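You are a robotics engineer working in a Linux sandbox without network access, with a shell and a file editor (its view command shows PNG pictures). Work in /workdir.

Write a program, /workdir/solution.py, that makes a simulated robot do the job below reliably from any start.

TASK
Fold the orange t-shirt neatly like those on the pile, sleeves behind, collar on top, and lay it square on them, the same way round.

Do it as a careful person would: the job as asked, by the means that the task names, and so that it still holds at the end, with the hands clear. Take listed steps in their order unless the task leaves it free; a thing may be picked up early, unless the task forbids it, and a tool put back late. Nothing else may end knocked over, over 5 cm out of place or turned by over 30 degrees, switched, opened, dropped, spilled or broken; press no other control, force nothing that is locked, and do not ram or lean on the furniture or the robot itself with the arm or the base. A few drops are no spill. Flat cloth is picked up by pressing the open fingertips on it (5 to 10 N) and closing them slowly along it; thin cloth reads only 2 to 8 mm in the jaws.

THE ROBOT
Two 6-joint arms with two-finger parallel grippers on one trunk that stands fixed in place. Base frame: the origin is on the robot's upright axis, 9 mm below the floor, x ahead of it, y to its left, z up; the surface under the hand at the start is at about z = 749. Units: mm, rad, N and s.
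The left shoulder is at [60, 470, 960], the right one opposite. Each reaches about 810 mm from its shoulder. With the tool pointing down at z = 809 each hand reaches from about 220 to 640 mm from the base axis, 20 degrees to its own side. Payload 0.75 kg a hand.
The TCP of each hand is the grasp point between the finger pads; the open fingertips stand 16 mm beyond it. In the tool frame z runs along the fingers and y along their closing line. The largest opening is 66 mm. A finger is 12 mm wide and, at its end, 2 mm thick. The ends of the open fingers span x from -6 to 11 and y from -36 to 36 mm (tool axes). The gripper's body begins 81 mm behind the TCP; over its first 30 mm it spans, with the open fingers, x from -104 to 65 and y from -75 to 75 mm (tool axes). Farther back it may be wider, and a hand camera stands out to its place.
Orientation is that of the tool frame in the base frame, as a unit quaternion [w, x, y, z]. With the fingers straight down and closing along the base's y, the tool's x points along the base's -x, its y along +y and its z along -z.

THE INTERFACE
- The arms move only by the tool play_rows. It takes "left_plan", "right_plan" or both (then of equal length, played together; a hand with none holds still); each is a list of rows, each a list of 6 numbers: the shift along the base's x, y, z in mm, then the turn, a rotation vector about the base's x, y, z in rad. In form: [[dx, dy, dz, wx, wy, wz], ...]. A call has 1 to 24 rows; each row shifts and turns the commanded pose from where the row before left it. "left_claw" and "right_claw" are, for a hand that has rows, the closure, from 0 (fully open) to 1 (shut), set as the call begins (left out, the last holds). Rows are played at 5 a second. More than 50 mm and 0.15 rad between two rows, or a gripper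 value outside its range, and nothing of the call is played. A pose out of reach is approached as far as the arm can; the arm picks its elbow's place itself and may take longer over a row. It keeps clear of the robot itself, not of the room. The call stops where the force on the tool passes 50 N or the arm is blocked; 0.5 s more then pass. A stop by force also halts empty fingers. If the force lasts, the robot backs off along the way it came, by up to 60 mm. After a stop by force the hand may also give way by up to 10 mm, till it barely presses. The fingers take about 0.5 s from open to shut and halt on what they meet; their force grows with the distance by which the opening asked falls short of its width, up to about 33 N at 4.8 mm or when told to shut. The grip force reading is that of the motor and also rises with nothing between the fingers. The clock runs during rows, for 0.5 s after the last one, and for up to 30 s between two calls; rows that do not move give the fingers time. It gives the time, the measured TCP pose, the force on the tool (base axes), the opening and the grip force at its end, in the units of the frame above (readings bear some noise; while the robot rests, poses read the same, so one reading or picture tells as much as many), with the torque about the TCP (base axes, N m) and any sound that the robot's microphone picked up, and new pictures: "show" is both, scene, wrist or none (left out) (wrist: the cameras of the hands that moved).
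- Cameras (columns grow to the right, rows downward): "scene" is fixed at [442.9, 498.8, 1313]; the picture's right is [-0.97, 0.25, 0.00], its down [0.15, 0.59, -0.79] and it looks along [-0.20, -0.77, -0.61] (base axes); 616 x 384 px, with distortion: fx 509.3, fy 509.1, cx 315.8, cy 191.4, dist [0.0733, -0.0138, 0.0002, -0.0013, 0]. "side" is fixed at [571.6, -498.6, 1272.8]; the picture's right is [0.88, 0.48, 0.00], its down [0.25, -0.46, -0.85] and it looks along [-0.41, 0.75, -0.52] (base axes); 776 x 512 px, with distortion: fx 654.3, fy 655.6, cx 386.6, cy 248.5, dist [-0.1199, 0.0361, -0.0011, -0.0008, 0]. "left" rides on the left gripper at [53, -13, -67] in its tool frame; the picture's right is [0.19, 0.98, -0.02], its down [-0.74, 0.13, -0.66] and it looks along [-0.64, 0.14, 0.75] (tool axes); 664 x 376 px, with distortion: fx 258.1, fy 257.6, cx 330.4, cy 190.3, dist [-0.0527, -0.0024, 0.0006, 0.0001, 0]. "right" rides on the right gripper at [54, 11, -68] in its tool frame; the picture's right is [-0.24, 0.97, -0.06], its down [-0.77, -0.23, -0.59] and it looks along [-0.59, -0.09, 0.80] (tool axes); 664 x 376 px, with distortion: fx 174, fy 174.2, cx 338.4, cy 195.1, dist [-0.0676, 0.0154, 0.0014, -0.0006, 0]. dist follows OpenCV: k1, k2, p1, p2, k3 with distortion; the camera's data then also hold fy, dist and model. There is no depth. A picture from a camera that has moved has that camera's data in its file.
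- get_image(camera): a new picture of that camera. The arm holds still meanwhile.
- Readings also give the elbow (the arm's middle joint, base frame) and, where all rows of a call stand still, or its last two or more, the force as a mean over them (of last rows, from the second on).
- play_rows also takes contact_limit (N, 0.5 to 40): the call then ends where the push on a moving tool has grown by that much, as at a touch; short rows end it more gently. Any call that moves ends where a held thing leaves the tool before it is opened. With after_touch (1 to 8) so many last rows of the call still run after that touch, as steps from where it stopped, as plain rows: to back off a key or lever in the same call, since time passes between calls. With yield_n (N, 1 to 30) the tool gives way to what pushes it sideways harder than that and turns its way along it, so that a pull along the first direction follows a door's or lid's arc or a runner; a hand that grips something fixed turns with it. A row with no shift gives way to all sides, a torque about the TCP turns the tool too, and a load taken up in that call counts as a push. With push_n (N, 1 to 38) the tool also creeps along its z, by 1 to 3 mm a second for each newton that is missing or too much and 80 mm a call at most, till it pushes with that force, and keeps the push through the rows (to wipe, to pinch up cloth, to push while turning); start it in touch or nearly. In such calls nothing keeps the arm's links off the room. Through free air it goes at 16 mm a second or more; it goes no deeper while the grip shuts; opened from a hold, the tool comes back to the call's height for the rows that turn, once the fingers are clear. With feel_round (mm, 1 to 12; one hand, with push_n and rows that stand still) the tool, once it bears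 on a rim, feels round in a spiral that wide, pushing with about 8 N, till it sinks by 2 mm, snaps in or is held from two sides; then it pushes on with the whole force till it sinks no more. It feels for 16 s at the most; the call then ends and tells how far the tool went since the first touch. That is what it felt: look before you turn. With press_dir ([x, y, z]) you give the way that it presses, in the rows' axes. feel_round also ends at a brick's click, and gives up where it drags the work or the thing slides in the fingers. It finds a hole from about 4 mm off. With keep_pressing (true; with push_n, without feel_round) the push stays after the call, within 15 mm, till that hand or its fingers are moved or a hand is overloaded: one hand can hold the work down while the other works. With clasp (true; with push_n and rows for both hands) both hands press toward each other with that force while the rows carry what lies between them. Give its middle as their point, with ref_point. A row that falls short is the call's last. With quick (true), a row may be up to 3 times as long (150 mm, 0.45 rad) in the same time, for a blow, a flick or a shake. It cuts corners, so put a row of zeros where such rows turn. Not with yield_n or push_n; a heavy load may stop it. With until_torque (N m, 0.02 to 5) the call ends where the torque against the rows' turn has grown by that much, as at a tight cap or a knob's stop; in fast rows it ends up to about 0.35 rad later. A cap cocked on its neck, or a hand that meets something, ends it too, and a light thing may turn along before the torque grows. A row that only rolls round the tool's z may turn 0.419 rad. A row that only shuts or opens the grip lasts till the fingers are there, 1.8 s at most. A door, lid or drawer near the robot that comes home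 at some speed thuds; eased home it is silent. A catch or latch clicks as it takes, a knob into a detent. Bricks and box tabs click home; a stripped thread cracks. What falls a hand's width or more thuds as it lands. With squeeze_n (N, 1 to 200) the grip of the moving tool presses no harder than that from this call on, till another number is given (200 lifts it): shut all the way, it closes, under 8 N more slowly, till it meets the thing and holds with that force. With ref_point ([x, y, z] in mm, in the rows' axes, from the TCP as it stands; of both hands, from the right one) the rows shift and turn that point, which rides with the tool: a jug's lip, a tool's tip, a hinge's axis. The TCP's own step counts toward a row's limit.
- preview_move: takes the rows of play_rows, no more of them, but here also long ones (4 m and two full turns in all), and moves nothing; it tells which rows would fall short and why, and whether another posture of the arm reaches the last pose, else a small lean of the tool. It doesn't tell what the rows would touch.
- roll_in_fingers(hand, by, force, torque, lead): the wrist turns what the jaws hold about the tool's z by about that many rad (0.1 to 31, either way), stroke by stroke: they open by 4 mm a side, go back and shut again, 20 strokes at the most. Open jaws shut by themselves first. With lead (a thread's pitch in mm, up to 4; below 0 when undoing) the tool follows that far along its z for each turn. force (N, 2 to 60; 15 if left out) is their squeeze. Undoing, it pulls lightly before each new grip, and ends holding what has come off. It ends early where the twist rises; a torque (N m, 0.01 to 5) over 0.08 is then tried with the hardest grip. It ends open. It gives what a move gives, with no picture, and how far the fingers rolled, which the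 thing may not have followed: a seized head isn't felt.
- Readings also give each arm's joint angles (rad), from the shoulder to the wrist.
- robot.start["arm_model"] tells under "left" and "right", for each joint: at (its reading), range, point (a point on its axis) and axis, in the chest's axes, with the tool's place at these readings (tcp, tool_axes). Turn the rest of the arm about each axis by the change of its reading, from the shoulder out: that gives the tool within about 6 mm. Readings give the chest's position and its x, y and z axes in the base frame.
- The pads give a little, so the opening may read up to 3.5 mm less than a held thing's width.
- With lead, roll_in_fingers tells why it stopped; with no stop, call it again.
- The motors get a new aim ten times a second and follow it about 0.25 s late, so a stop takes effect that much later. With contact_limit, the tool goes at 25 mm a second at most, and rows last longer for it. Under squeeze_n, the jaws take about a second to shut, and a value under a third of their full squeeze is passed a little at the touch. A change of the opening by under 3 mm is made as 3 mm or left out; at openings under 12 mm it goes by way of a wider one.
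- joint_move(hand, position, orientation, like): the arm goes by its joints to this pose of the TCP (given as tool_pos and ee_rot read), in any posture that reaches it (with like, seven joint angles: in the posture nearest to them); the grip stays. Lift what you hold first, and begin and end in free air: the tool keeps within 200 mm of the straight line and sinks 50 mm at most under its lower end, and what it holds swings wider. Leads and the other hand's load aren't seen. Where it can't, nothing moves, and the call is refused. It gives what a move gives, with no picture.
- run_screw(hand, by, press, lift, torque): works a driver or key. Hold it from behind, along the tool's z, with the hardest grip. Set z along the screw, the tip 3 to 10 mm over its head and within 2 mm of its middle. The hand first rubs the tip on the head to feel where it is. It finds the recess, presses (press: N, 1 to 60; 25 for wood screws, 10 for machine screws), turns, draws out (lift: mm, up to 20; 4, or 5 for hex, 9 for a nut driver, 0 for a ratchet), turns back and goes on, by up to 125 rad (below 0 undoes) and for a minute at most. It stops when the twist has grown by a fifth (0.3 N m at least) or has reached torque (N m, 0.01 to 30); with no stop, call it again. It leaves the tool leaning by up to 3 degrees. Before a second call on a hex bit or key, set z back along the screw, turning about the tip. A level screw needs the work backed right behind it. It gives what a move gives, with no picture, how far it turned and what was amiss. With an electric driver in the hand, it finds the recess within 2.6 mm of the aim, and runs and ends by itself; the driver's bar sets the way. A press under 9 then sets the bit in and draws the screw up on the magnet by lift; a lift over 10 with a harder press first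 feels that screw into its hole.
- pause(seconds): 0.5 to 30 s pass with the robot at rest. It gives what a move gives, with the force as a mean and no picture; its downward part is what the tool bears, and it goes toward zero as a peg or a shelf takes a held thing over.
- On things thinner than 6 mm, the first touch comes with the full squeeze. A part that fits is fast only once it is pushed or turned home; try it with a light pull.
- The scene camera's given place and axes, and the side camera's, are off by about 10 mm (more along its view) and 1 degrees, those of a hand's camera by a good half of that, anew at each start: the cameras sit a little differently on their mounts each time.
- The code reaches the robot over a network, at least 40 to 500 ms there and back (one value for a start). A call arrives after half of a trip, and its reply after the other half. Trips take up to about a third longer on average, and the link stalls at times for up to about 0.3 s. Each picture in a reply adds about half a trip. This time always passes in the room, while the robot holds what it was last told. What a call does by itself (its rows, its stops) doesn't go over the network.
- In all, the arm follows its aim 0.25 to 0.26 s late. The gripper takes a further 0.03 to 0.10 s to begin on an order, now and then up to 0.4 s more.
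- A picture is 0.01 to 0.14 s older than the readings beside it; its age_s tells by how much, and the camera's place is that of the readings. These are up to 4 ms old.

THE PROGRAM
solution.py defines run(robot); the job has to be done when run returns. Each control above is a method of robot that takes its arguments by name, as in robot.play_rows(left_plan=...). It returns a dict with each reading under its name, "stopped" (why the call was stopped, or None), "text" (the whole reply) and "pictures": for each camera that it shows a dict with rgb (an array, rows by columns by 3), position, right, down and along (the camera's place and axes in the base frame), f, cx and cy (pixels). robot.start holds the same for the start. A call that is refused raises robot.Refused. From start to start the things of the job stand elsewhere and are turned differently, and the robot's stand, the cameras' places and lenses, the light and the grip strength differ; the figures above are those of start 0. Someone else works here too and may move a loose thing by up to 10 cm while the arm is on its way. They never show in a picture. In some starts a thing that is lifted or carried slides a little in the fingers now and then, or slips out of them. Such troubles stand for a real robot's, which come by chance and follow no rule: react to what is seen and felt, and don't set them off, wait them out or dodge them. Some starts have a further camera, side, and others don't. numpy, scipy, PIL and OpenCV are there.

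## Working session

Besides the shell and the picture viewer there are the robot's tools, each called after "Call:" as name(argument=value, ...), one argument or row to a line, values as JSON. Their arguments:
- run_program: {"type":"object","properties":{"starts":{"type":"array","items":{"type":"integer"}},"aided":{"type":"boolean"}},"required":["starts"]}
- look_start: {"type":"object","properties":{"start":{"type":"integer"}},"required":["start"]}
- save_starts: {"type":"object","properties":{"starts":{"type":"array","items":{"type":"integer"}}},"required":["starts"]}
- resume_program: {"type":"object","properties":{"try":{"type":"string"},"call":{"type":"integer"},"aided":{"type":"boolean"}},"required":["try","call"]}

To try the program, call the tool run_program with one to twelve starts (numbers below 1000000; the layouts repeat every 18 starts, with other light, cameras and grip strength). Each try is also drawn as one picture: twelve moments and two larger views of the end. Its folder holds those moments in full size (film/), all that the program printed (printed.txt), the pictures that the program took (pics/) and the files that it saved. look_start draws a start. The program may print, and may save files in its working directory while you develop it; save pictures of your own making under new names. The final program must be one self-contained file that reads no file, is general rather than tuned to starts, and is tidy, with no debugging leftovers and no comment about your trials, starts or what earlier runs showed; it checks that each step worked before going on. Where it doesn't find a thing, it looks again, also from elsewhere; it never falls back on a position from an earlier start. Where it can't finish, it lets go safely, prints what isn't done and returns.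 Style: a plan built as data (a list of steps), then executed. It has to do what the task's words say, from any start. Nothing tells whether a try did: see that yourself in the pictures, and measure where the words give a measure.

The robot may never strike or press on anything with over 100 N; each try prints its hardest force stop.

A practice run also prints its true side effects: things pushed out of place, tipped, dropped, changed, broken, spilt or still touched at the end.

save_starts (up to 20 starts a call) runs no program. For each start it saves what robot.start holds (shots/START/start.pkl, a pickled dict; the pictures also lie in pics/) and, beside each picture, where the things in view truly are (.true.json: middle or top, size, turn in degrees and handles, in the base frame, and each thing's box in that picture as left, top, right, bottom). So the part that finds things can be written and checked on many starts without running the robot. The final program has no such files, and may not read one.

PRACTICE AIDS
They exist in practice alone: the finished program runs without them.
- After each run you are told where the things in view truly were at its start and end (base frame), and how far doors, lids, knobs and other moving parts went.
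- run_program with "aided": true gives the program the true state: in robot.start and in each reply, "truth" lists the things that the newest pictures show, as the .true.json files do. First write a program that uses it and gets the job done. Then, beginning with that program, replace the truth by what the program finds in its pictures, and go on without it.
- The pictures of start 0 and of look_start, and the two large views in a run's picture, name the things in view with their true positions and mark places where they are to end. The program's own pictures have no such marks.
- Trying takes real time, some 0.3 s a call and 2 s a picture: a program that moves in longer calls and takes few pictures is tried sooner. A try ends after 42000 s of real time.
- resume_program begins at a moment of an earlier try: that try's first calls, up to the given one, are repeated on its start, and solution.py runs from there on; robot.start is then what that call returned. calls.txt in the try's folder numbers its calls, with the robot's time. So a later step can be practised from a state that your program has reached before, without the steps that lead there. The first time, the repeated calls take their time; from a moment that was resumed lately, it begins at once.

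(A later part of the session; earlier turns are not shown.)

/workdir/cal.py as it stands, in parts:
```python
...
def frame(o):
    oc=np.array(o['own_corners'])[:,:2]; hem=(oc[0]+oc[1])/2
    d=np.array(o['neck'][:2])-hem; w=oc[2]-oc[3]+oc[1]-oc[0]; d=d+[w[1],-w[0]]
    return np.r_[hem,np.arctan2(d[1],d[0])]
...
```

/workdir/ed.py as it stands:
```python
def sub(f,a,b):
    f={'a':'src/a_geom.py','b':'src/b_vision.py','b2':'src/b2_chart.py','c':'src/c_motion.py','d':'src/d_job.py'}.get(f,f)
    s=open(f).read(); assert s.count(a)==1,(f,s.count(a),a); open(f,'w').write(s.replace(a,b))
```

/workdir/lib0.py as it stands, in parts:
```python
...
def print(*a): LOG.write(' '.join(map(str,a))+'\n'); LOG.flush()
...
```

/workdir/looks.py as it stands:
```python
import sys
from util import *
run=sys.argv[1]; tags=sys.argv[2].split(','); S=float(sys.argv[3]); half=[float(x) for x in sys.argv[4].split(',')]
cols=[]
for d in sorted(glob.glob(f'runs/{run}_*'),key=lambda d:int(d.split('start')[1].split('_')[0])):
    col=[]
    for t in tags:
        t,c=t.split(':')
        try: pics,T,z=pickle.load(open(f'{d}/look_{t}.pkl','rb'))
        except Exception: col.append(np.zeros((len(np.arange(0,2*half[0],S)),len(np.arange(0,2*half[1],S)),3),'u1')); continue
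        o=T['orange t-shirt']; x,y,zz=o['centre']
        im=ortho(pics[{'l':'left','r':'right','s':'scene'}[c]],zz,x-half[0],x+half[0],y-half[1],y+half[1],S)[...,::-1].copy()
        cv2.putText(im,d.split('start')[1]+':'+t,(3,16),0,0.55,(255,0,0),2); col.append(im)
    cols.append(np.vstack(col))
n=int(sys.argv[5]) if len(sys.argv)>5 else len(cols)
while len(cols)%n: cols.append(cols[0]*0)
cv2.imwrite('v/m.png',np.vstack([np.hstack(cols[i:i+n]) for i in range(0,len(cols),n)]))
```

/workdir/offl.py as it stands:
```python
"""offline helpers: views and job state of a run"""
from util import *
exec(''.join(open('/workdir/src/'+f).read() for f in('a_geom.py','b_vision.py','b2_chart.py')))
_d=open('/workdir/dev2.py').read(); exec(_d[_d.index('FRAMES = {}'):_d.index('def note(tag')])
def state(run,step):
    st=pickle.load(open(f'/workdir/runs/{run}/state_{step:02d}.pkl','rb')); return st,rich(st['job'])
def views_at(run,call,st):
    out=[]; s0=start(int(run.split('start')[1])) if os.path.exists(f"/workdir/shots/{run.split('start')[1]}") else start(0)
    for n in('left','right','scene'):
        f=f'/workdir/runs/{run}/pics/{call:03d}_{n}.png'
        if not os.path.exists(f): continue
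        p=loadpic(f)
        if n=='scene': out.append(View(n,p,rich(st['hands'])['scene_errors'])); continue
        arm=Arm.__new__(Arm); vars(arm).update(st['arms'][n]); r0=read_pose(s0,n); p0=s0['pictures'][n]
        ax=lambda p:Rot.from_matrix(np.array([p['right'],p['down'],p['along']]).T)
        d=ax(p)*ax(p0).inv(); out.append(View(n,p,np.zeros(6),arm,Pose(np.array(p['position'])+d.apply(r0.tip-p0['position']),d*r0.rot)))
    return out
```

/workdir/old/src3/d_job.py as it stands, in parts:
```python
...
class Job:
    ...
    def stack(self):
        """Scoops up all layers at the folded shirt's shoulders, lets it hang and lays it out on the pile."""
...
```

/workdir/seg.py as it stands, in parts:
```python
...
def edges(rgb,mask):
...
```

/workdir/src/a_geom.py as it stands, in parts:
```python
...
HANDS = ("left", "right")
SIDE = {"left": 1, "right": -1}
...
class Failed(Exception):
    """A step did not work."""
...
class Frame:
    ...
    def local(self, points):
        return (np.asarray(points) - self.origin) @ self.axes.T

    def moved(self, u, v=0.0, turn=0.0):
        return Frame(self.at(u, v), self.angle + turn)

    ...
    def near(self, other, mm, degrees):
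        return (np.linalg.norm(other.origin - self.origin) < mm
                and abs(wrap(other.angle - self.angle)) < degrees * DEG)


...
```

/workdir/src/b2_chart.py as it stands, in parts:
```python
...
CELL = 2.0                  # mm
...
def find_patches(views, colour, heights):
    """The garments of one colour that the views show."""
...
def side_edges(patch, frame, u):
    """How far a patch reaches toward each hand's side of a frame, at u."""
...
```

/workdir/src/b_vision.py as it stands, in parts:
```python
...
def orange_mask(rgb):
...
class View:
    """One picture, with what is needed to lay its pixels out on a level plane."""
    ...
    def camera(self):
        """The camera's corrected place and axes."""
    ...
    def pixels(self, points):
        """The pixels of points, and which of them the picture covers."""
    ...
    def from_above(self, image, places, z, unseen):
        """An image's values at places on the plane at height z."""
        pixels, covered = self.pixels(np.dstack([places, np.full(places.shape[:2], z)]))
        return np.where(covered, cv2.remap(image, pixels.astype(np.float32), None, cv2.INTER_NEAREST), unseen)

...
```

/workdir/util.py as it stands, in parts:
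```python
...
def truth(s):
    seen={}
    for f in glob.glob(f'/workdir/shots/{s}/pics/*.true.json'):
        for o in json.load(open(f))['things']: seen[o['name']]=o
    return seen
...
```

View /workdir/v/m.png

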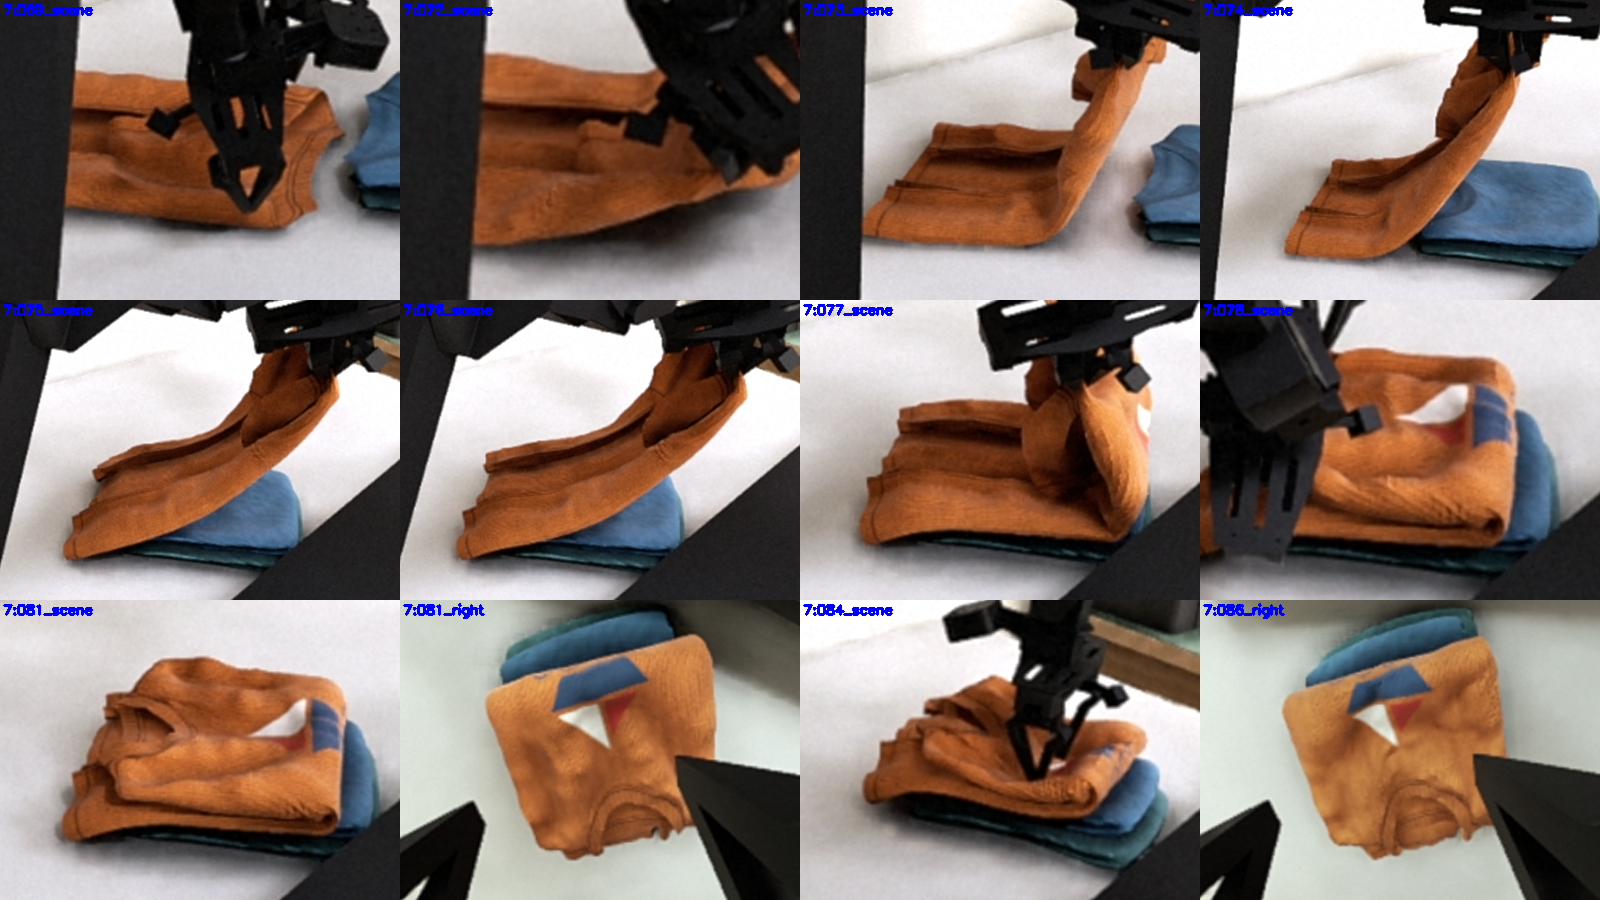

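```bash
cd /workdir && cat util.py | head -60; for s in 3 4; do grep -n -A14 'STEP turn the shirt' runs/024_start$s/log.txt | head -14 | ./l2 170; done; for s in 6 7 9 15; do echo == $s; sed -n '/STEP slide the pile within/,/STEP fold the shirt in half/p' runs/024_start$s/log.txt | grep -E 'slide_pile|fetched|TRUE folded|# pile' | grep -v ' l t ' | head -12 | sed 's/TRUE//' | ./l2 170; done
```

```text
import cv2, numpy as np, pickle, json, glob, os
def proj(cam, P):
    P=np.asarray(P,float)
    R=np.array([cam['right'],cam['down'],cam['along']],float)
    q=(P-np.asarray(cam['position']))@R.T
    z=np.maximum(q[...,2],1e-3)
    x=q[...,0]/z; y=q[...,1]/z
    k1,k2,p1,p2,k3=cam['dist']
    r2=x*x+y*y
    g=1+k1*r2+k2*r2*r2+k3*r2**3
    xd=x*g+2*p1*x*y+p2*(r2+2*x*x); yd=y*g+p1*(r2+2*y*y)+2*p2*x*y
    ok=(q[...,2]>1)&(1+3*k1*r2+5*k2*r2*r2>0.1)&(r2<9)
    return np.stack([cam['f']*xd+cam['cx'],cam['fy']*yd+cam['cy']],-1),ok
def ortho(cam,z,x0=100,x1=900,y0=-750,y1=550,s=1.0):
    # picture up = +x, picture left = +y
    xs=np.arange(x1,x0,-s); ys=np.arange(y1,y0,-s)
    X,Y=np.meshgrid(xs,ys,indexing='ij')
    uv,ok=proj(cam,np.stack([X,Y,X*0+z],-1))
    uv[~ok]=-10
    return cv2.remap(cam['rgb'],uv[...,0].astype('f4'),uv[...,1].astype('f4'),cv2.INTER_CUBIC)
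def start(s): return pickle.load(open(f'/workdir/shots/{s}/start.pkl','rb'))
def truth(s):
    seen={}
    for f in glob.glob(f'/workdir/shots/{s}/pics/*.true.json'):
        for o in json.load(open(f))['things']: seen[o['name']]=o
    return seen
def loadpic(png):
    c=json.load(open(png[:-4]+'.json')); c['rgb']=cv2.imread(png)[...,::-1].copy(); return c
28:# STEP turn the shirt crosswise @9 t33
29-10 swing l [589 211 808] err [-10 1.3 -6.6] z [7 -6 -100] Fz 0.2 w 40.0
30-10 swing r [270 96 808] err [0.3 -6.5 2.2] z [73 -3 -68] Fz 4.7 w 40.0
31-# moved? 8.3 0.2 @10 t38
32-# TROUBLE short row 1: the arm would meet the robot's body; short by 12.0 mm @11 t40
33-11 press l [584 211 789] err [0 0 0] z [6 -7 -100] Fz 1.1 w 40.0 ["right hand out of reach, approached as far as the arm can: row 1 (row 1: the arm would meet the robo
34-11 press r [271 92 810] err [0 0 0] z [74 -2 -68] Fz 5.5 w 40.0 ["right hand out of reach, approached as far as the arm can: row 1 (row 1: the arm would meet the robot
35-12 press l [584 211 785] err [0.7 0 1.3] z [6 -7 -100] Fz 1.0 w 40.0
36-13 press l [584 211 781] err [-1.2 0.6 -0.5] z [6 -7 -100] Fz 2.6 w 40.0
37-14 press l [584 211 778] err [-2 1.2 -2.6] z [6 -7 -100] Fz 1.1 w 40.0
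38-15 press l [584 211 774] err [-1.4 0.9 -1.3] z [6 -7 -100] Fz 1.2 w 40.0
39-16 press l [584 211 770] err [-1.5 0.6 -0.8] z [6 -7 -100] Fz 1.3 w 40.0
40-17 press l [584 211 767] err [-1 0.7 -0.1] z [6 -7 -100] Fz 0.6 w 40.0
41-# TROUBLE the fingers found no surface to press on @17 t47
28:# STEP turn the shirt crosswise @9 t25
29- RISK right [270 80 791] [-44 76 112] True 7.6
30-# TROUBLE short row 12: the arm would meet the robot's body; short by 17.0 mm @10 t29
31-10 swing l [566 188 787] err [0 0 0] z [3 -5 -100] Fz 0.3 w 40.0 ["right hand out of reach, approached as far as the arm can: row 12 (row 12: the arm would meet the ro
32-10 swing r [279 59 801] err [0 0 0] z [67 -10 -74] Fz 3.2 w 40.0 ["right hand out of reach, approached as far as the arm can: row 12 (row 12: the arm would meet the ro
33-# moved? 0.6 0.0 @10 t29
34-# TROUBLE short row 1: the arm would meet the robot's body; short by 15.0 mm @11 t30
35-11 press l [569 187 776] err [0 0 0] z [4 -5 -100] Fz 2.4 w 40.0 ["right hand out of reach, approached as far as the arm can: row 1 (row 1: the arm would meet the robo
36-11 press r [279 59 801] err [0 0 0] z [67 -10 -74] Fz 4.4 w 40.0 ["right hand out of reach, approached as far as the arm can: row 1 (row 1: the arm would meet the robo
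37-12 press l [569 187 773] err [-1.4 0.5 -2.4] z [4 -5 -100] Fz 1.7 w 40.0
38-13 press l [569 187 770] err [-2.1 0.6 -2.7] z [4 -5 -100] Fz 1.4 w 40.0
39-13 press r [279 59 798] err [-0 0.8 2.6] z [67 -10 -74] Fz 3.9 w 40.0
40-14 press l [569 187 766] err [-2.7 1.1 -3.8] z [4 -5 -100] Fz 1.5 w 40.0
41-14 press r [279 59 797] err [-0 0.8 4.3] z [67 -10 -74] Fz 4.1 w 40.0
== 6
# pile Box(409,-428 56.6° 209x175) 1.8 1.1 @51 t120
 folded blue {centre: [414,-426,779],corners: [[411,-560,781],[541,-403,784],[386,-301,785],[294,-484,781]],top_z: 789}
 folded teal {centre: [406,-428,758],corners: [[396,-562,761],[533,-411,765],[383,-302,766],[284,-480,762]],top_z: 768}
52 swing r [412 -424 850] err [-2.6 -2.6 7.6] z [0 0 -100] Fz 2.2 w 65.7
53 slide_pile r [412 -424 775] err [1.4 -0 7.7] z [0 0 -100] Fz 3.6 w 65.7
54 slide_pile r [343 -96 775] err [3.6 -7.3 1 ] z [0 0 -100] Fz 2.1 w 65.7
55 slide_pile r [343 -96 865] err [-0.5 -6.5 -12 ] z [0 0 -100] Fz -2.4 w 65.7
# fetched Box(342,-131 39.8° 211x171) [-7.7 -10.3] 1.7 @56 t132
 folded blue {centre: [351,-126,778],corners: [[313,-252,781],[479,-143,785],[358,-3,785],[220,-149,782]],top_z: 790}
 folded teal {centre: [342,-130,758],corners: [[300,-257,761],[470,-148,749],[355,-4,766],[209,-151,762]],top_z: 769}
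== 7
# pile Box(347,-404 10.8° 214x179) 2.7 1.1 @56 t132
 folded blue {centre: [352,-408,769],corners: [[253,-500,771],[457,-483,775],[422,-301,776],[227,-363,772]],top_z: 780}
 folded teal {centre: [345,-404,749],corners: [[243,-490,752],[446,-483,756],[419,-300,757],[223,-353,753]],top_z: 759}
57 swing r [352 -403 840] err [-2.6 0.3 8.1] z [0 0 -100] Fz 1.9 w 65.9
58 slide_pile r [352 -403 765] err [0.7 0.1 9.1] z [0 0 -100] Fz 2.6 w 65.9
59 slide_pile r [337 -92 765] err [-0 -9.9 2 ] z [0 0 -100] Fz 2.8 w 65.9
60 slide_pile r [337 -92 855] err [-1.2 -9.5 -11.5] z [0 0 -100] Fz -3.4 w 65.9
# fetched Box(338,-122 32.7° 213x172) [-2.4 -9.7] -3.4 @61 t144
 folded blue {centre: [347,-121,769],corners: [[294,-242,772],[470,-152,776],[371,3,776],[214,-128,773]],top_z: 781}
 folded teal {centre: [339,-122,749],corners: [[280,-242,752],[462,-157,740],[369,2,757],[205,-124,753]],top_z: 760}
== 9
# pile Box(546,-315 -16.2° 211x177) 3.2 1.0 @59 t142
 folded blue {centre: [544,-319,773],corners: [[601,-434,779],[656,-256,780],[455,-220,776],[414,-353,775]],top_z: 784}
 folded teal {centre: [540,-311,753],corners: [[591,-429,760],[654,-254,760],[456,-209,756],[408,-340,755]],top_z: 763}
60 swing r [551 -317 845] err [-1.8 0.7 7.9] z [0 0 -100] Fz 1.8 w 66.0
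61 slide_pile r [551 -317 770] err [1.8 -0.1 9.4] z [0 0 -100] Fz 3.1 w 66.0
62 slide_pile r [326 -97 770] err [0.7 -7.1 5 ] z [0 0 -100] Fz 1.9 w 66.0
63 slide_pile r [326 -97 860] err [0.7 -5.6 -5.1] z [0 0 -100] Fz -2.3 w 66.0
# fetched Box(378,-181 16.4° 202x174) [-9.5 -80.6] -19.7 @64 t155
 folded blue {centre: [379,-177,772],corners: [[292,-276,775],[487,-243,780],[440,-66,780],[254,-143,776]],top_z: 784}
 folded teal {centre: [379,-175,753],corners: [[285,-270,756],[485,-246,760],[448,-65,743],[253,-135,756]],top_z: 763}
65 swing r [382 -180 845] err [0.6 4.7 11.2] z [0 0 -100] Fz 2.0 w 66.0
66 slide_pile r [382 -180 770] err [-1.4 -2.2 11.5] z [0 0 -100] Fz 1.8 w 66.0
== 15
# pile Box(614,-292 38.1° 209x175) 2.7 0.9 @56 t130
 folded blue {centre: [615,-296,771],corners: [[568,-422,773],[742,-316,776],[628,-168,778],[483,-312,774]],top_z: 781}
 folded teal {centre: [606,-295,750],corners: [[554,-419,753],[732,-321,757],[626,-169,758],[474,-305,754]],top_z: 761}
57 swing r [618 -289 841] err [-6.2 -4.2 1.8] z [9 7 -99] Fz 0.0 w 65.6
58 slide_pile r [618 -289 766] err [-0.8 -0.9 5.9] z [5 4 -100] Fz 3.3 w 65.6
59 slide_pile r [322 -101 766] err [0.6 -3.5 7 ] z [0 0 -100] Fz 1.3 w 65.6
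60 slide_pile r [322 -101 856] err [0.3 -3.7 -6.3] z [0 0 -100] Fz -3.4 w 65.6
# fetched Box(366,-177 34.9° 206x173) [-12.9 -70.6] -1.4 @61 t142
 folded blue {centre: [369,-176,770],corners: [[317,-298,774],[492,-205,777],[392,-50,778],[238,-185,774]],top_z: 782}
 folded teal {centre: [364,-176,750],corners: [[306,-298,753],[486,-209,757],[393,-50,741],[231,-180,754]],top_z: 761}
62 swing r [370 -174 841] err [-1.3 -0.1 11.4] z [0 0 -100] Fz 1.3 w 65.6
63 slide_pile r [370 -174 766] err [0 -1.3 11.3] z [0 0 -100] Fz 2.2 w 65.6
```

```bash
cd /workdir && cat > t_hem.py <<'E'
from offl import *
import sys
rows=[]
for run in sys.argv[2:]:
    st,job=state(run,9); pile=job['pile']; edge=pile.frame.moved(pile.length/2); z=job['table']
    pics,T,_=pickle.load(open(f'runs/{run}/look_{sys.argv[1]}.pkl','rb'))
    o=T['orange t-shirt']; oc=np.array(o['own_corners']); print(run,'true hem',edge.local(oc[:2,:2]).round().tolist(),oc[:2,2]-z)
    u,v=np.meshgrid(np.arange(-150,130,1.),np.arange(-130,131,1.),indexing='ij'); pl=edge.origin+np.stack([u,v],-1)@edge.axes
    ims=[]
    for n,p in pics.items():
        V=View(n,p,np.zeros(6)); m=V.from_above(orange_mask(V.rgb).astype('u1'),pl,z+41,0)
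        far=[u[m[:,k]>0,0].max() if m[:,k].any() else np.nan for k in range(60,201,20)]
        c=V.camera()[0]; print('  ',n,far,'slope',round(float((edge.local(c[:2])[0]-np.nanmedian(far))/(c[2]-z-41)),2))
        px,_=V.pixels(np.dstack([pl,u*0+z+41])); im=cv2.remap(V.rgb,px.astype('f4'),None,cv2.INTER_CUBIC)[...,::-1].copy(); im[150]=(0,255,0); ims.append(im[::-1,::-1])
    rows.append(np.hstack(ims))
cv2.imwrite('v/m.png',np.vstack(rows))
E
python t_hem.py 9hem 024_start6 024_start7
```

```text
024_start6 true hem [[56.0, 44.0], [60.0, -33.0]] [28.96330485 28.96330485]
   left [np.float64(17.0), np.float64(23.0), np.float64(26.0), np.float64(9.0), np.float64(15.0), np.float64(14.0), np.float64(34.0), np.float64(39.0)] slope -0.85
   right [np.float64(36.0), np.float64(40.0), np.float64(34.0), np.float64(22.0), np.float64(18.0), np.float64(37.0), np.float64(44.0), np.float64(34.0)] slope -0.87
   scene [nan, nan, nan, nan, nan, nan, nan, nan] slope nan
024_start7 true hem [[60.0, 43.0], [53.0, -42.0]] [24.22780817 35.22780817]
   left [np.float64(17.0), np.float64(26.0), np.float64(33.0), np.float64(10.0), np.float64(8.0), np.float64(13.0), np.float64(23.0), np.float64(16.0)] slope -0.99
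   right [np.float64(37.0), np.float64(45.0), np.float64(16.0), np.float64(17.0), np.float64(26.0), np.float64(35.0), np.float64(29.0), np.float64(19.0)] slope -1.01
   scene [np.float64(27.0), np.float64(38.0), np.float64(46.0), np.float64(31.0), np.float64(31.0), np.float64(33.0), np.float64(37.0), np.float64(47.0)] slope -0.37/workdir/t_hem.py:13: RuntimeWarning: All-NaN slice encountered
  c=V.camera()[0]; print('  ',n,far,'slope',round(float((edge.local(c[:2])[0]-np.nanmedian(far))/(c[2]-z-41)),2))
```

View /workdir/v/m.png

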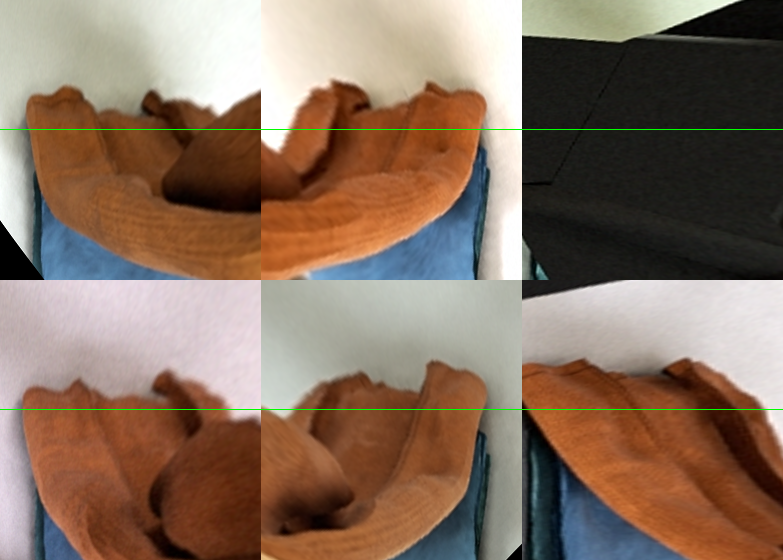

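```bash
cd /workdir && cat > t_stack.py <<'E'
from offl import *
import sys
rows=[]
for run in sys.argv[2:]:
  ims=[]
  for tag in sys.argv[1].split(','):
    st,job=state(run,9); z=job['table']
    pics,T,_=pickle.load(open(f'runs/{run}/look_{tag}.pkl','rb'))
    f=job['home'] if tag[:2]=='10' else job['pile'].frame
    u,v=np.meshgrid(np.arange(-170,190,1.),np.arange(-150,151,1.),indexing='ij'); pl=f.origin+np.stack([u,v],-1)@f.axes
    views=[View(n,p,np.zeros(6)) for n,p in pics.items()]
    V=views[1]
    px,_=V.pixels(np.dstack([pl,u*0+z+55])); im=cv2.remap(V.rgb,px.astype('f4'),None,cv2.INTER_CUBIC)[...,::-1].copy()
    P=find_patches(views,orange_mask,z+np.array([43,50]))
    for p in P:
        for a,b in f.local(p.edge): cv2.circle(im,(int(b+150),int(a+170)),1,(0,255,0),-1)
    for n,c in (('orange t-shirt',(0,0,255)),('folded blue kids t-shirt',(255,0,0))):
        for a,b in f.local(np.array(T[n]['corners'])[:,:2]): cv2.circle(im,(int(b+150),int(a+170)),4,c,-1)
    a,b=f.local(V.camera()[0][:2]); cv2.circle(im,(int(b+150),int(a+170)),6,(255,0,255),2)
    ims.append(im[::-1,::-1])
  rows.append(np.hstack(ims))
cv2.imwrite('v/m.png',np.hstack(rows))
E
python t_stack.py 9stacked,10returned 024_start6 024_start7
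```

```text
(no output)
```

View /workdir/v/m.png

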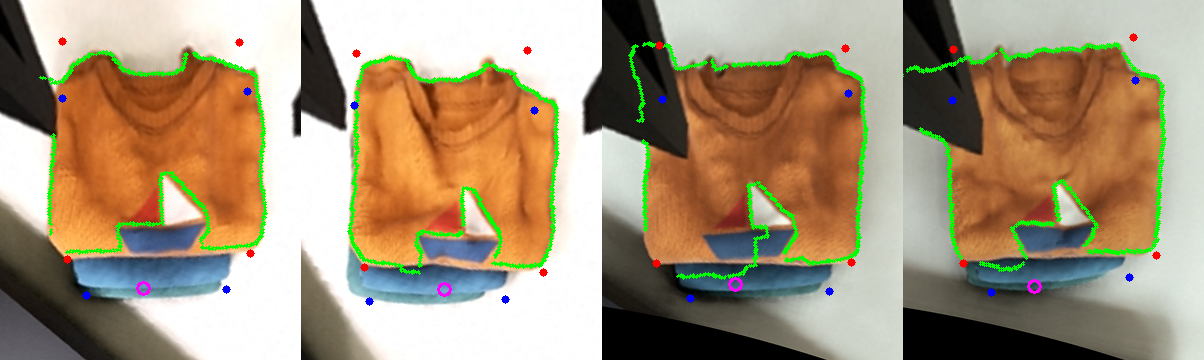

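```bash
cd /workdir && python -c "
from util import *
T=truth(7)
for n in T:
    if 'shirt' in n: print(T[n])
"; ./sm 024 'strip|VAR' | sed 's/np.float64//g' | cut -c1-400; head -c 600 runs/024_start7/printed.txt; ls runs/024_start7/film; grep VAR runs/024_*/log.txt
```

```text
{'name': 'orange t-shirt', 'centre': [428.0, 58.0, 741.0], 'corners': [[202.0, -117.0, 741.0], [551.0, -190.0, 742.0], [533.0, 314.0, 742.0], [190.0, 216.0, 741.0]], 'top_z': 747.0, 'own_corners': [[202.0, -117.0, 741.0], [190.0, 216.0, 741.0], [533.0, 314.0, 742.0], [551.0, -190.0, 742.0]], 'lies_open': 1.0, 'neck': [630.0, 65.0, 741.0], 'box': [130, -49, 415, 210]}
{'name': 'folded blue kids t-shirt', 'centre': [352.0, -408.0, 769.0], 'corners': [[253.0, -500.0, 771.0], [457.0, -483.0, 775.0], [422.0, -301.0, 776.0], [227.0, -363.0, 772.0]], 'top_z': 780.0, 'box': [-519, -300, 85, 96]}
{'name': 'folded teal kids t-shirt', 'centre': [345.0, -404.0, 749.0], 'corners': [[243.0, -490.0, 752.0], [446.0, -483.0, 756.0], [419.0, -300.0, 757.0], [223.0, -353.0, 753.0]], 'top_z': 759.0, 'box': [-255, -192, 98, 93]}
0 
1 
3 
4 
6 strip Box(358,86 91° 423x180) [(175), (179), (181), (182), (185)] @36|strip Box(467,47 160° 421x175) [(170), (173), (176), (177), (179)] @43|strip Box(619,99 -141° 416x169) [(165), (168), (169), (172), (181)] @49
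7 strip Box(369,86 88° 425x264) [(258), (258), (257), (331), (312)] @34|strip Box(348,84 89° 421x188) [(187), (186), (187), (189), (195)] @42|strip Box(472,50 160° 420x180) [(179), (178), (179), (183), (188)] @49|strip Box(618,94 -143° 418x179) [(183), (182), (175), (177), (183)] @54
9 strip Box(357,79 91° 418x174) [(184), (177), (176), (169), (170)] @40|strip Box(471,39 158° 421x164) [(158), (163), (164), (167), (167)] @50|strip Box(620,95 -144° 412x169) [(175), (173), (167), (165), (167)] @57
15 strip Box(350,83 89° 412x188) [(181), (187), (187), (191), (194)] @39|strip Box(474,46 160° 418x180) [(177), (177), (177), (183), (190)] @47|strip Box(618,95 -143° 412x177) [(183), (178), (168), (174), (186)] @54
The orange shirt lies folded on the pile.
00_0s.png
01_25s.png
02_42s.png
03_66s.png
04_81s.png
05_97s.png
06_117s.png
07_132s.png
08_144s.png
09_161s.png
10_176s.png
11_186s.png
runs/024_start0/log.txt:# VAR {'layout': 0, 'spread': 8, 'loop': 8, 'hang': 215, 'deep': 22}
runs/024_start1/log.txt:# VAR {'layout': 1, 'spread': 14, 'loop': 8, 'hang': 240, 'deep': 22}
runs/024_start15/log.txt:# VAR {'layout': 15, 'spread': 14, 'loop': 4, 'hang': 240, 'deep': 22}
runs/024_start3/log.txt:# VAR {'layout': 3, 'spread': 8, 'loop': 4, 'hang': 215, 'deep': 30}
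runs/024_start4/log.txt:# VAR {'layout': 4, 'spread': 14, 'loop': 4, 'hang': 215, 'deep': 30}
runs/024_start6/log.txt:# VAR {'layout': 6, 'spread': 8, 'loop': 8, 'hang': 240, 'deep': 14}
runs/024_start7/log.txt:# VAR {'layout': 7, 'spread': 14, 'loop': 8, 'hang': 215, 'deep': 14}
runs/024_start9/log.txt:# VAR {'layout': 9, 'spread': 8, 'loop': 4, 'hang': 215, 'deep': 22}
```

```bash
cd /workdir && cat > t_hull.py <<'E'
from offl import *
import sys
def hull(run,tag,colour,zs):
    st,job=state(run,9); z=job['table']; f=job['home'] if tag[:2]=='10' else job['pile'].frame
    pics,T,_=pickle.load(open(f'runs/{run}/look_{tag}.pkl','rb'))
    u,v=np.meshgrid(np.arange(-170,190,1.),np.arange(-150,151,1.),indexing='ij'); pl=f.origin+np.stack([u,v],-1)@f.axes
    for n,p in pics.items():
        V=View(n,p,np.zeros(6)); m=colour(V.rgb).astype('u1'); c=V.camera()[0]; out=[]
        for h in zs:
            a=V.from_above(m,pl,z+h,0)[150:190]>0
            out.append((h,int(np.median([v[0][r].min() for r in a if r.any()])),int(np.median([v[0][r].max() for r in a if r.any()]))))
        print(' ',tag,n,f.local(c[:2]).round(),round(c[2]-z),out)
for run in sys.argv[1:]:
    print(run); hull(run,'8fetched',pile_mask,(10,30)); hull(run,'9stacked',orange_mask,(45,55,65))
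E
python t_hull.py 024_start6 024_start7
```

```text
024_start6
  8fetched left [238. 394.] 384 [(10, -114, 80), (30, -87, 96)]
  8fetched right [-90.  22.] 350 [(10, -91, 90), (30, -84, 86)]
  8fetched scene [ 96. 674.] 578 [(10, -119, 88), (30, -91, 108)]
  9stacked left [235. 390.] 380 [(45, -134, 91), (55, -118, 99), (65, -103, 108)]
  9stacked right [-99.   7.] 353 [(45, -113, 101), (55, -109, 98), (65, -105, 95)]
  9stacked scene [ 96. 674.] 578 [(45, -138, 96), (55, -123, 106), (65, -108, 117)]
024_start7
  8fetched left [195. 397.] 370 [(10, -118, 80), (30, -90, 98)]
  8fetched right [-95.  21.] 357 [(10, -91, 90), (30, -85, 86)]
  8fetched scene [-40. 727.] 530 [(10, -126, 85), (30, -93, 110)]
  9stacked left [194. 394.] 366 [(45, -136, 107), (55, -119, 116), (65, -102, 124)]
  9stacked right [-94.  18.] 359 [(45, -109, 109), (55, -105, 106), (65, -101, 103)]
  9stacked scene [-40. 727.] 530 [(45, -138, 111), (55, -120, 124), (65, -102, 137)]
```

```bash
cd /workdir && cat > t_gap.py <<'E'
from offl import *
import sys
for d in sorted(sum([glob.glob(f'runs/{r}_*') for r in sys.argv[1:]],[])):
    out=[]
    for f in sorted(glob.glob(d+'/look_*.pkl'),key=os.path.getmtime):
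        tag=f.split('look_')[1][:-4]
        if tag not in('2shirt','3shirt','4shirt','5strip','7strip','9stacked'): continue
        pics,T,z=pickle.load(open(f,'rb')); o=T.get('orange t-shirt')
        if not o: continue
        oc=np.array(o['own_corners'])[:,:2]; c=np.array(o['corners'])[:,:2]; n=np.array(o['neck'][:2])
        out.append('%s gap %.0f cuffs %.0f top %.0f'%(tag,np.linalg.norm(oc[0]-oc[1]),np.linalg.norm(oc[2]-oc[3]),o['top_z']-z))
    print(d[5:],' | '.join(sorted(out)))
E
python t_gap.py 023 024; grep -h VAR runs/023_*/log.txt; python looks.py 024 3shirt:r,5strip:r,7strip:l 2.2 230,260 8
```

```text
023_start1 
023_start5 
023_start6 
023_start7 
024_start0 2shirt gap 331 cuffs 488 top 7 | 3shirt gap 325 cuffs 484 top 12
024_start1 2shirt gap 331 cuffs 495 top 7 | 3shirt gap 330 cuffs 486 top 11
024_start15 2shirt gap 329 cuffs 488 top 11 | 3shirt gap 205 cuffs 214 top 25 | 4shirt gap 222 cuffs 213 top 30 | 5strip gap 78 cuffs 51 top 45 | 7strip gap 85 cuffs 64 top 39
024_start3 2shirt gap 333 cuffs 505 top 7
024_start4 2shirt gap 333 cuffs 505 top 7
024_start6 2shirt gap 331 cuffs 502 top 10 | 3shirt gap 197 cuffs 202 top 24 | 4shirt gap 199 cuffs 201 top 23 | 5strip gap 61 cuffs 89 top 30 | 7strip gap 67 cuffs 92 top 29 | 9stacked gap 83 cuffs 94 top 80
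024_start7 2shirt gap 332 cuffs 497 top 11 | 3shirt gap 205 cuffs 224 top 22 | 4shirt gap 210 cuffs 223 top 22 | 5strip gap 69 cuffs 52 top 40 | 7strip gap 76 cuffs 68 top 32 | 9stacked gap 89 cuffs 87 top 79
024_start9 2shirt gap 331 cuffs 498 top 10 | 3shirt gap 205 cuffs 208 top 22 | 4shirt gap 208 cuffs 207 top 20 | 5strip gap 65 cuffs 95 top 34 | 7strip gap 70 cuffs 100 top 31
# VAR {'layout': 1, 'spread': 12, 'loop': 6, 'hang': 240, 'deep': 30}
# VAR {'layout': 5, 'spread': 12, 'loop': 6, 'hang': 215, 'deep': 22}
# VAR {'layout': 6, 'spread': 6, 'loop': 3, 'hang': 215, 'deep': 22}
# VAR {'layout': 7, 'spread': 12, 'loop': 3, 'hang': 240, 'deep': 22}
```

```bash
cd /workdir && for s in 6 7; do ls runs/024_start$s/pics | grep scene.png | tr '\n' ' '; echo; done; sed -n '/STEP fold in the near/,/STEP turn the collar/p' runs/024_start6/log.txt | ./l2 120 | grep -E 'haul|pinch|fold_side|#'
```

```text
000_scene.png 009_scene.png 010_scene.png 011_scene.png 012_scene.png 017_scene.png 018_scene.png 021_scene.png 022_scene.png 025_scene.png 026_scene.png 032_scene.png 033_scene.png 036_scene.png 037_scene.png 040_scene.png 041_scene.png 048_scene.png 049_scene.png 055_scene.png 056_scene.png 057_scene.png 058_scene.png 059_scene.png 060_scene.png 062_scene.png 063_scene.png 067_scene.png 068_scene.png 069_scene.png 070_scene.png 071_scene.png 072_scene.png 073_scene.png 076_scene.png 077_scene.png 078_scene.png 079_scene.png 081_scene.png 
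000_scene.png 009_scene.png 010_scene.png 011_scene.png 012_scene.png 017_scene.png 018_scene.png 021_scene.png 022_scene.png 025_scene.png 026_scene.png 032_scene.png 033_scene.png 039_scene.png 040_scene.png 043_scene.png 044_scene.png 047_scene.png 048_scene.png 055_scene.png 056_scene.png 061_scene.png 062_scene.png 063_scene.png 064_scene.png 065_scene.png 066_scene.png 068_scene.png 069_scene.png 072_scene.png 073_scene.png 074_scene.png 075_scene.png 076_scene.png 077_scene.png 078_scene.png 081_scene.png 082_scene.png 083_scene.png 084_scene.png 086_scene.png 
# STEP fold in the near side @14 t43
# moved? 0.0 0.3 @15 t46
18 haul l [340 206 838] err [-7.4 3.6 -1.7] z [0 0 -100] Fz -1.8 w 2.3
18 haul r [369 -67 789] err [-7.4 -3.5 -9.4] z [0 0 -100] Fz -2.2 w 2.3
19 haul l [520 202 762] err [-4.7 -0.8 1.6] z [-26 -9 -96] Fz 1.7 w 2.3
19 haul r [441 -69 762] err [-2.6 2.9 3.3] z [-26 17 -95] Fz 1.3 w 1.9
21 fold_side l [565 201 827] err [-10 1.5 -17 ] z [-3 -10 -99] Fz -3.3 w 20.5
21 fold_side r [486 -70 827] err [-9.1 -1 -18.1] z [-4 18 -98] Fz -1.7 w 20.1
# shirt [474.3 -115.9] 87.6 [81.9 80.8] 3.4 @22 t59
# STEP draw the shirt nearer @22 t59
# moved? 0.0 0.0 @23 t62
# shirt [338.4 -128.8] 90.5 [84.7 95.3] 3.2 @28 t70
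# STEP fold in the far side @28 t70
# moved? 1.8 0.4 @29 t73
32 haul l [509 191 838] err [4.1 1.5 -11.8] z [0 0 -100] Fz -2.0 w 2.7
32 haul r [475 -82 789] err [0.6 -1.9 -14.1] z [0 0 -100] Fz -2.1 w 3.4
33 haul l [329 189 762] err [7.2 0.3 7.3] z [50 0 -87] Fz 1.3 w 2.7
33 haul r [403 -83 762] err [3.8 -0.7 0.2] z [50 0 -87] Fz 0.5 w 3.0
35 fold_side l [284 189 827] err [1.2 5 -3.5] z [26 0 -97] Fz -3.4 w 19.8
35 fold_side r [358 -83 827] err [-3.8 -3.1 -11.6] z [26 0 -97] Fz -3.8 w 20.1
# strip Box(358,86 91.0° 423x180) [np.float64(175.0), np.float64(179.0), np.float64(181.0), np.float64(182.0), np.float6
# STEP turn the collar toward the robot @36 t85
```

View /workdir/v/m.png

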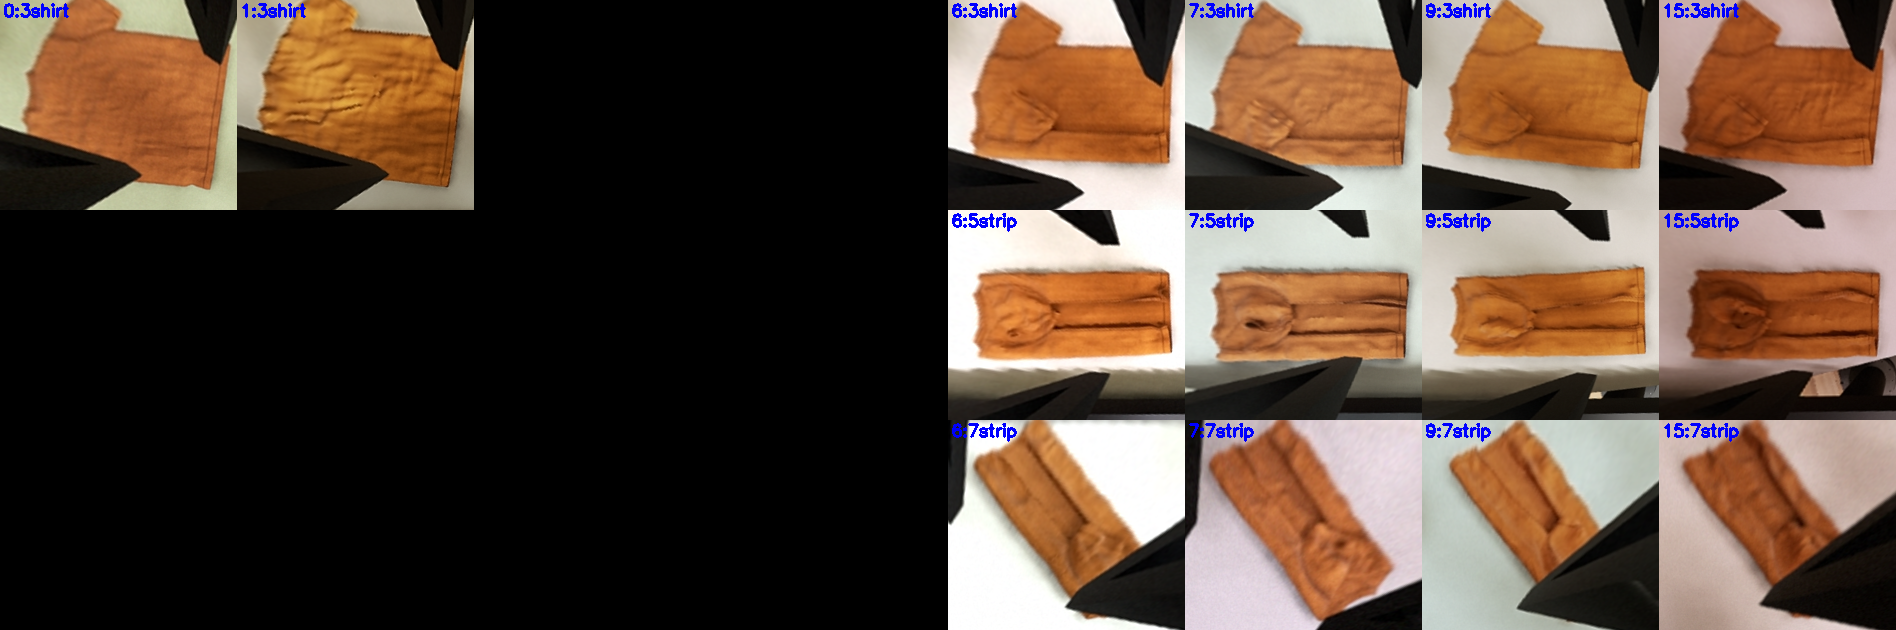

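```bash
cd /workdir && python - <<'E'
from ed import sub
sub('b2','''    near = np.abs(along - u) < 16
    if not near.any():
        raise Failed("there is no cloth where it is to be gripped")
    return {hand: np.percentile(SIDE[hand] * across[near], 99) + CELL for hand in HANDS}
''','''    cuts = [across[np.abs(along - at) < CELL] for at in u + np.arange(-8, 9, 4)]
    if not all(map(len, cuts)):
        raise Failed("there is no cloth where it is to be gripped")
    return {side: np.median([np.max(side * cut) for cut in cuts]) for side in (1, -1)}
''')
sub('b2','''"""How far a patch reaches toward each hand's side of a frame, at u."""''','''"""How far a patch reaches to the left (1) and to the right (-1) of a frame's axis, at u."""''')
sub('d','''(edges["left"] - edges["right"]) / 2), (edges["left"] + edges["right"]) / 2''','''(edges[1] - edges[-1]) / 2), (edges[1] + edges[-1]) / 2''')
E
cat > t_edge.py <<'E'
from offl import *
import sys,re
ims=[]
for n in sys.argv[2:]:
  run=f'{sys.argv[1]}_start{n}'
  for step,side in((3,1),(5,-1)):
    try: st,job=state(run,step)
    except Exception: continue
    sh=job['shirt']; z=job['table']; sc=job['scale']
    for f in sorted(glob.glob(f'runs/{run}/pics/*_right.json')):
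        c=json.load(open(f)); p=np.array(c['position']); l=sh.local(p[:2])
        if p[2]-z<140 and side*l[1]>110 and abs(l[0])<70: break
    k=int(os.path.basename(f)[:3]); V=views_at(run,k,st); P=max(find_patches(V,orange_mask,z+np.array([2])),key=lambda p:p.cells.sum())
    oc=sh.local(np.array(st['truth']['orange t-shirt']['own_corners'])[:,:2])
    print(n,step,k,[(round(side_edges(job['cloth'],sh,u)[side]-v),round(side_edges(P,sh,u)[side]-v)) for u,v in(sc*(315,238),sc*(45,166))],'true',(oc[[2,1] if side>0 else[3,0]]*[1,side]-sc*[(346,252.5),(0,166.5)]).round().tolist())
E
python t_edge.py 024 0 1 6 7 9 15
```

```text
0 3 19 [(-3, -3), (-12, -9)] true [[1.0, -10.0], [12.0, -8.0]]
1 3 19 [(3, 5), (-12, -11)] true [[-5.0, -0.0], [9.0, -6.0]]
6 3 18 [(-1, 1), (-8, -6)] true [[2.0, -5.0], [4.0, -5.0]]
6 5 33 [(6, 10), (2, 4)] true [[4.0, -4.0], [6.0, 8.0]]
7 3 18 [(2, 0), (-6, -4)] true [[-1.0, -6.0], [13.0, -5.0]]
7 5 33 [(5, 19), (2, 2)] true [[-3.0, 1.0], [1.0, 6.0]]
9 3 18 [(0, -4), (-8, -7)] true [[8.0, -7.0], [20.0, -3.0]]
9 5 36 [(16, 18), (4, 8)] true [[-1.0, 2.0], [6.0, 5.0]]
15 3 18 [(3, 1), (-14, -12)] true [[-5.0, -8.0], [21.0, -8.0]]
15 5 77 [(-162, 103), (-152, -118)] true [[-19.0, -180.0], [-7.0, -146.0]]
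```

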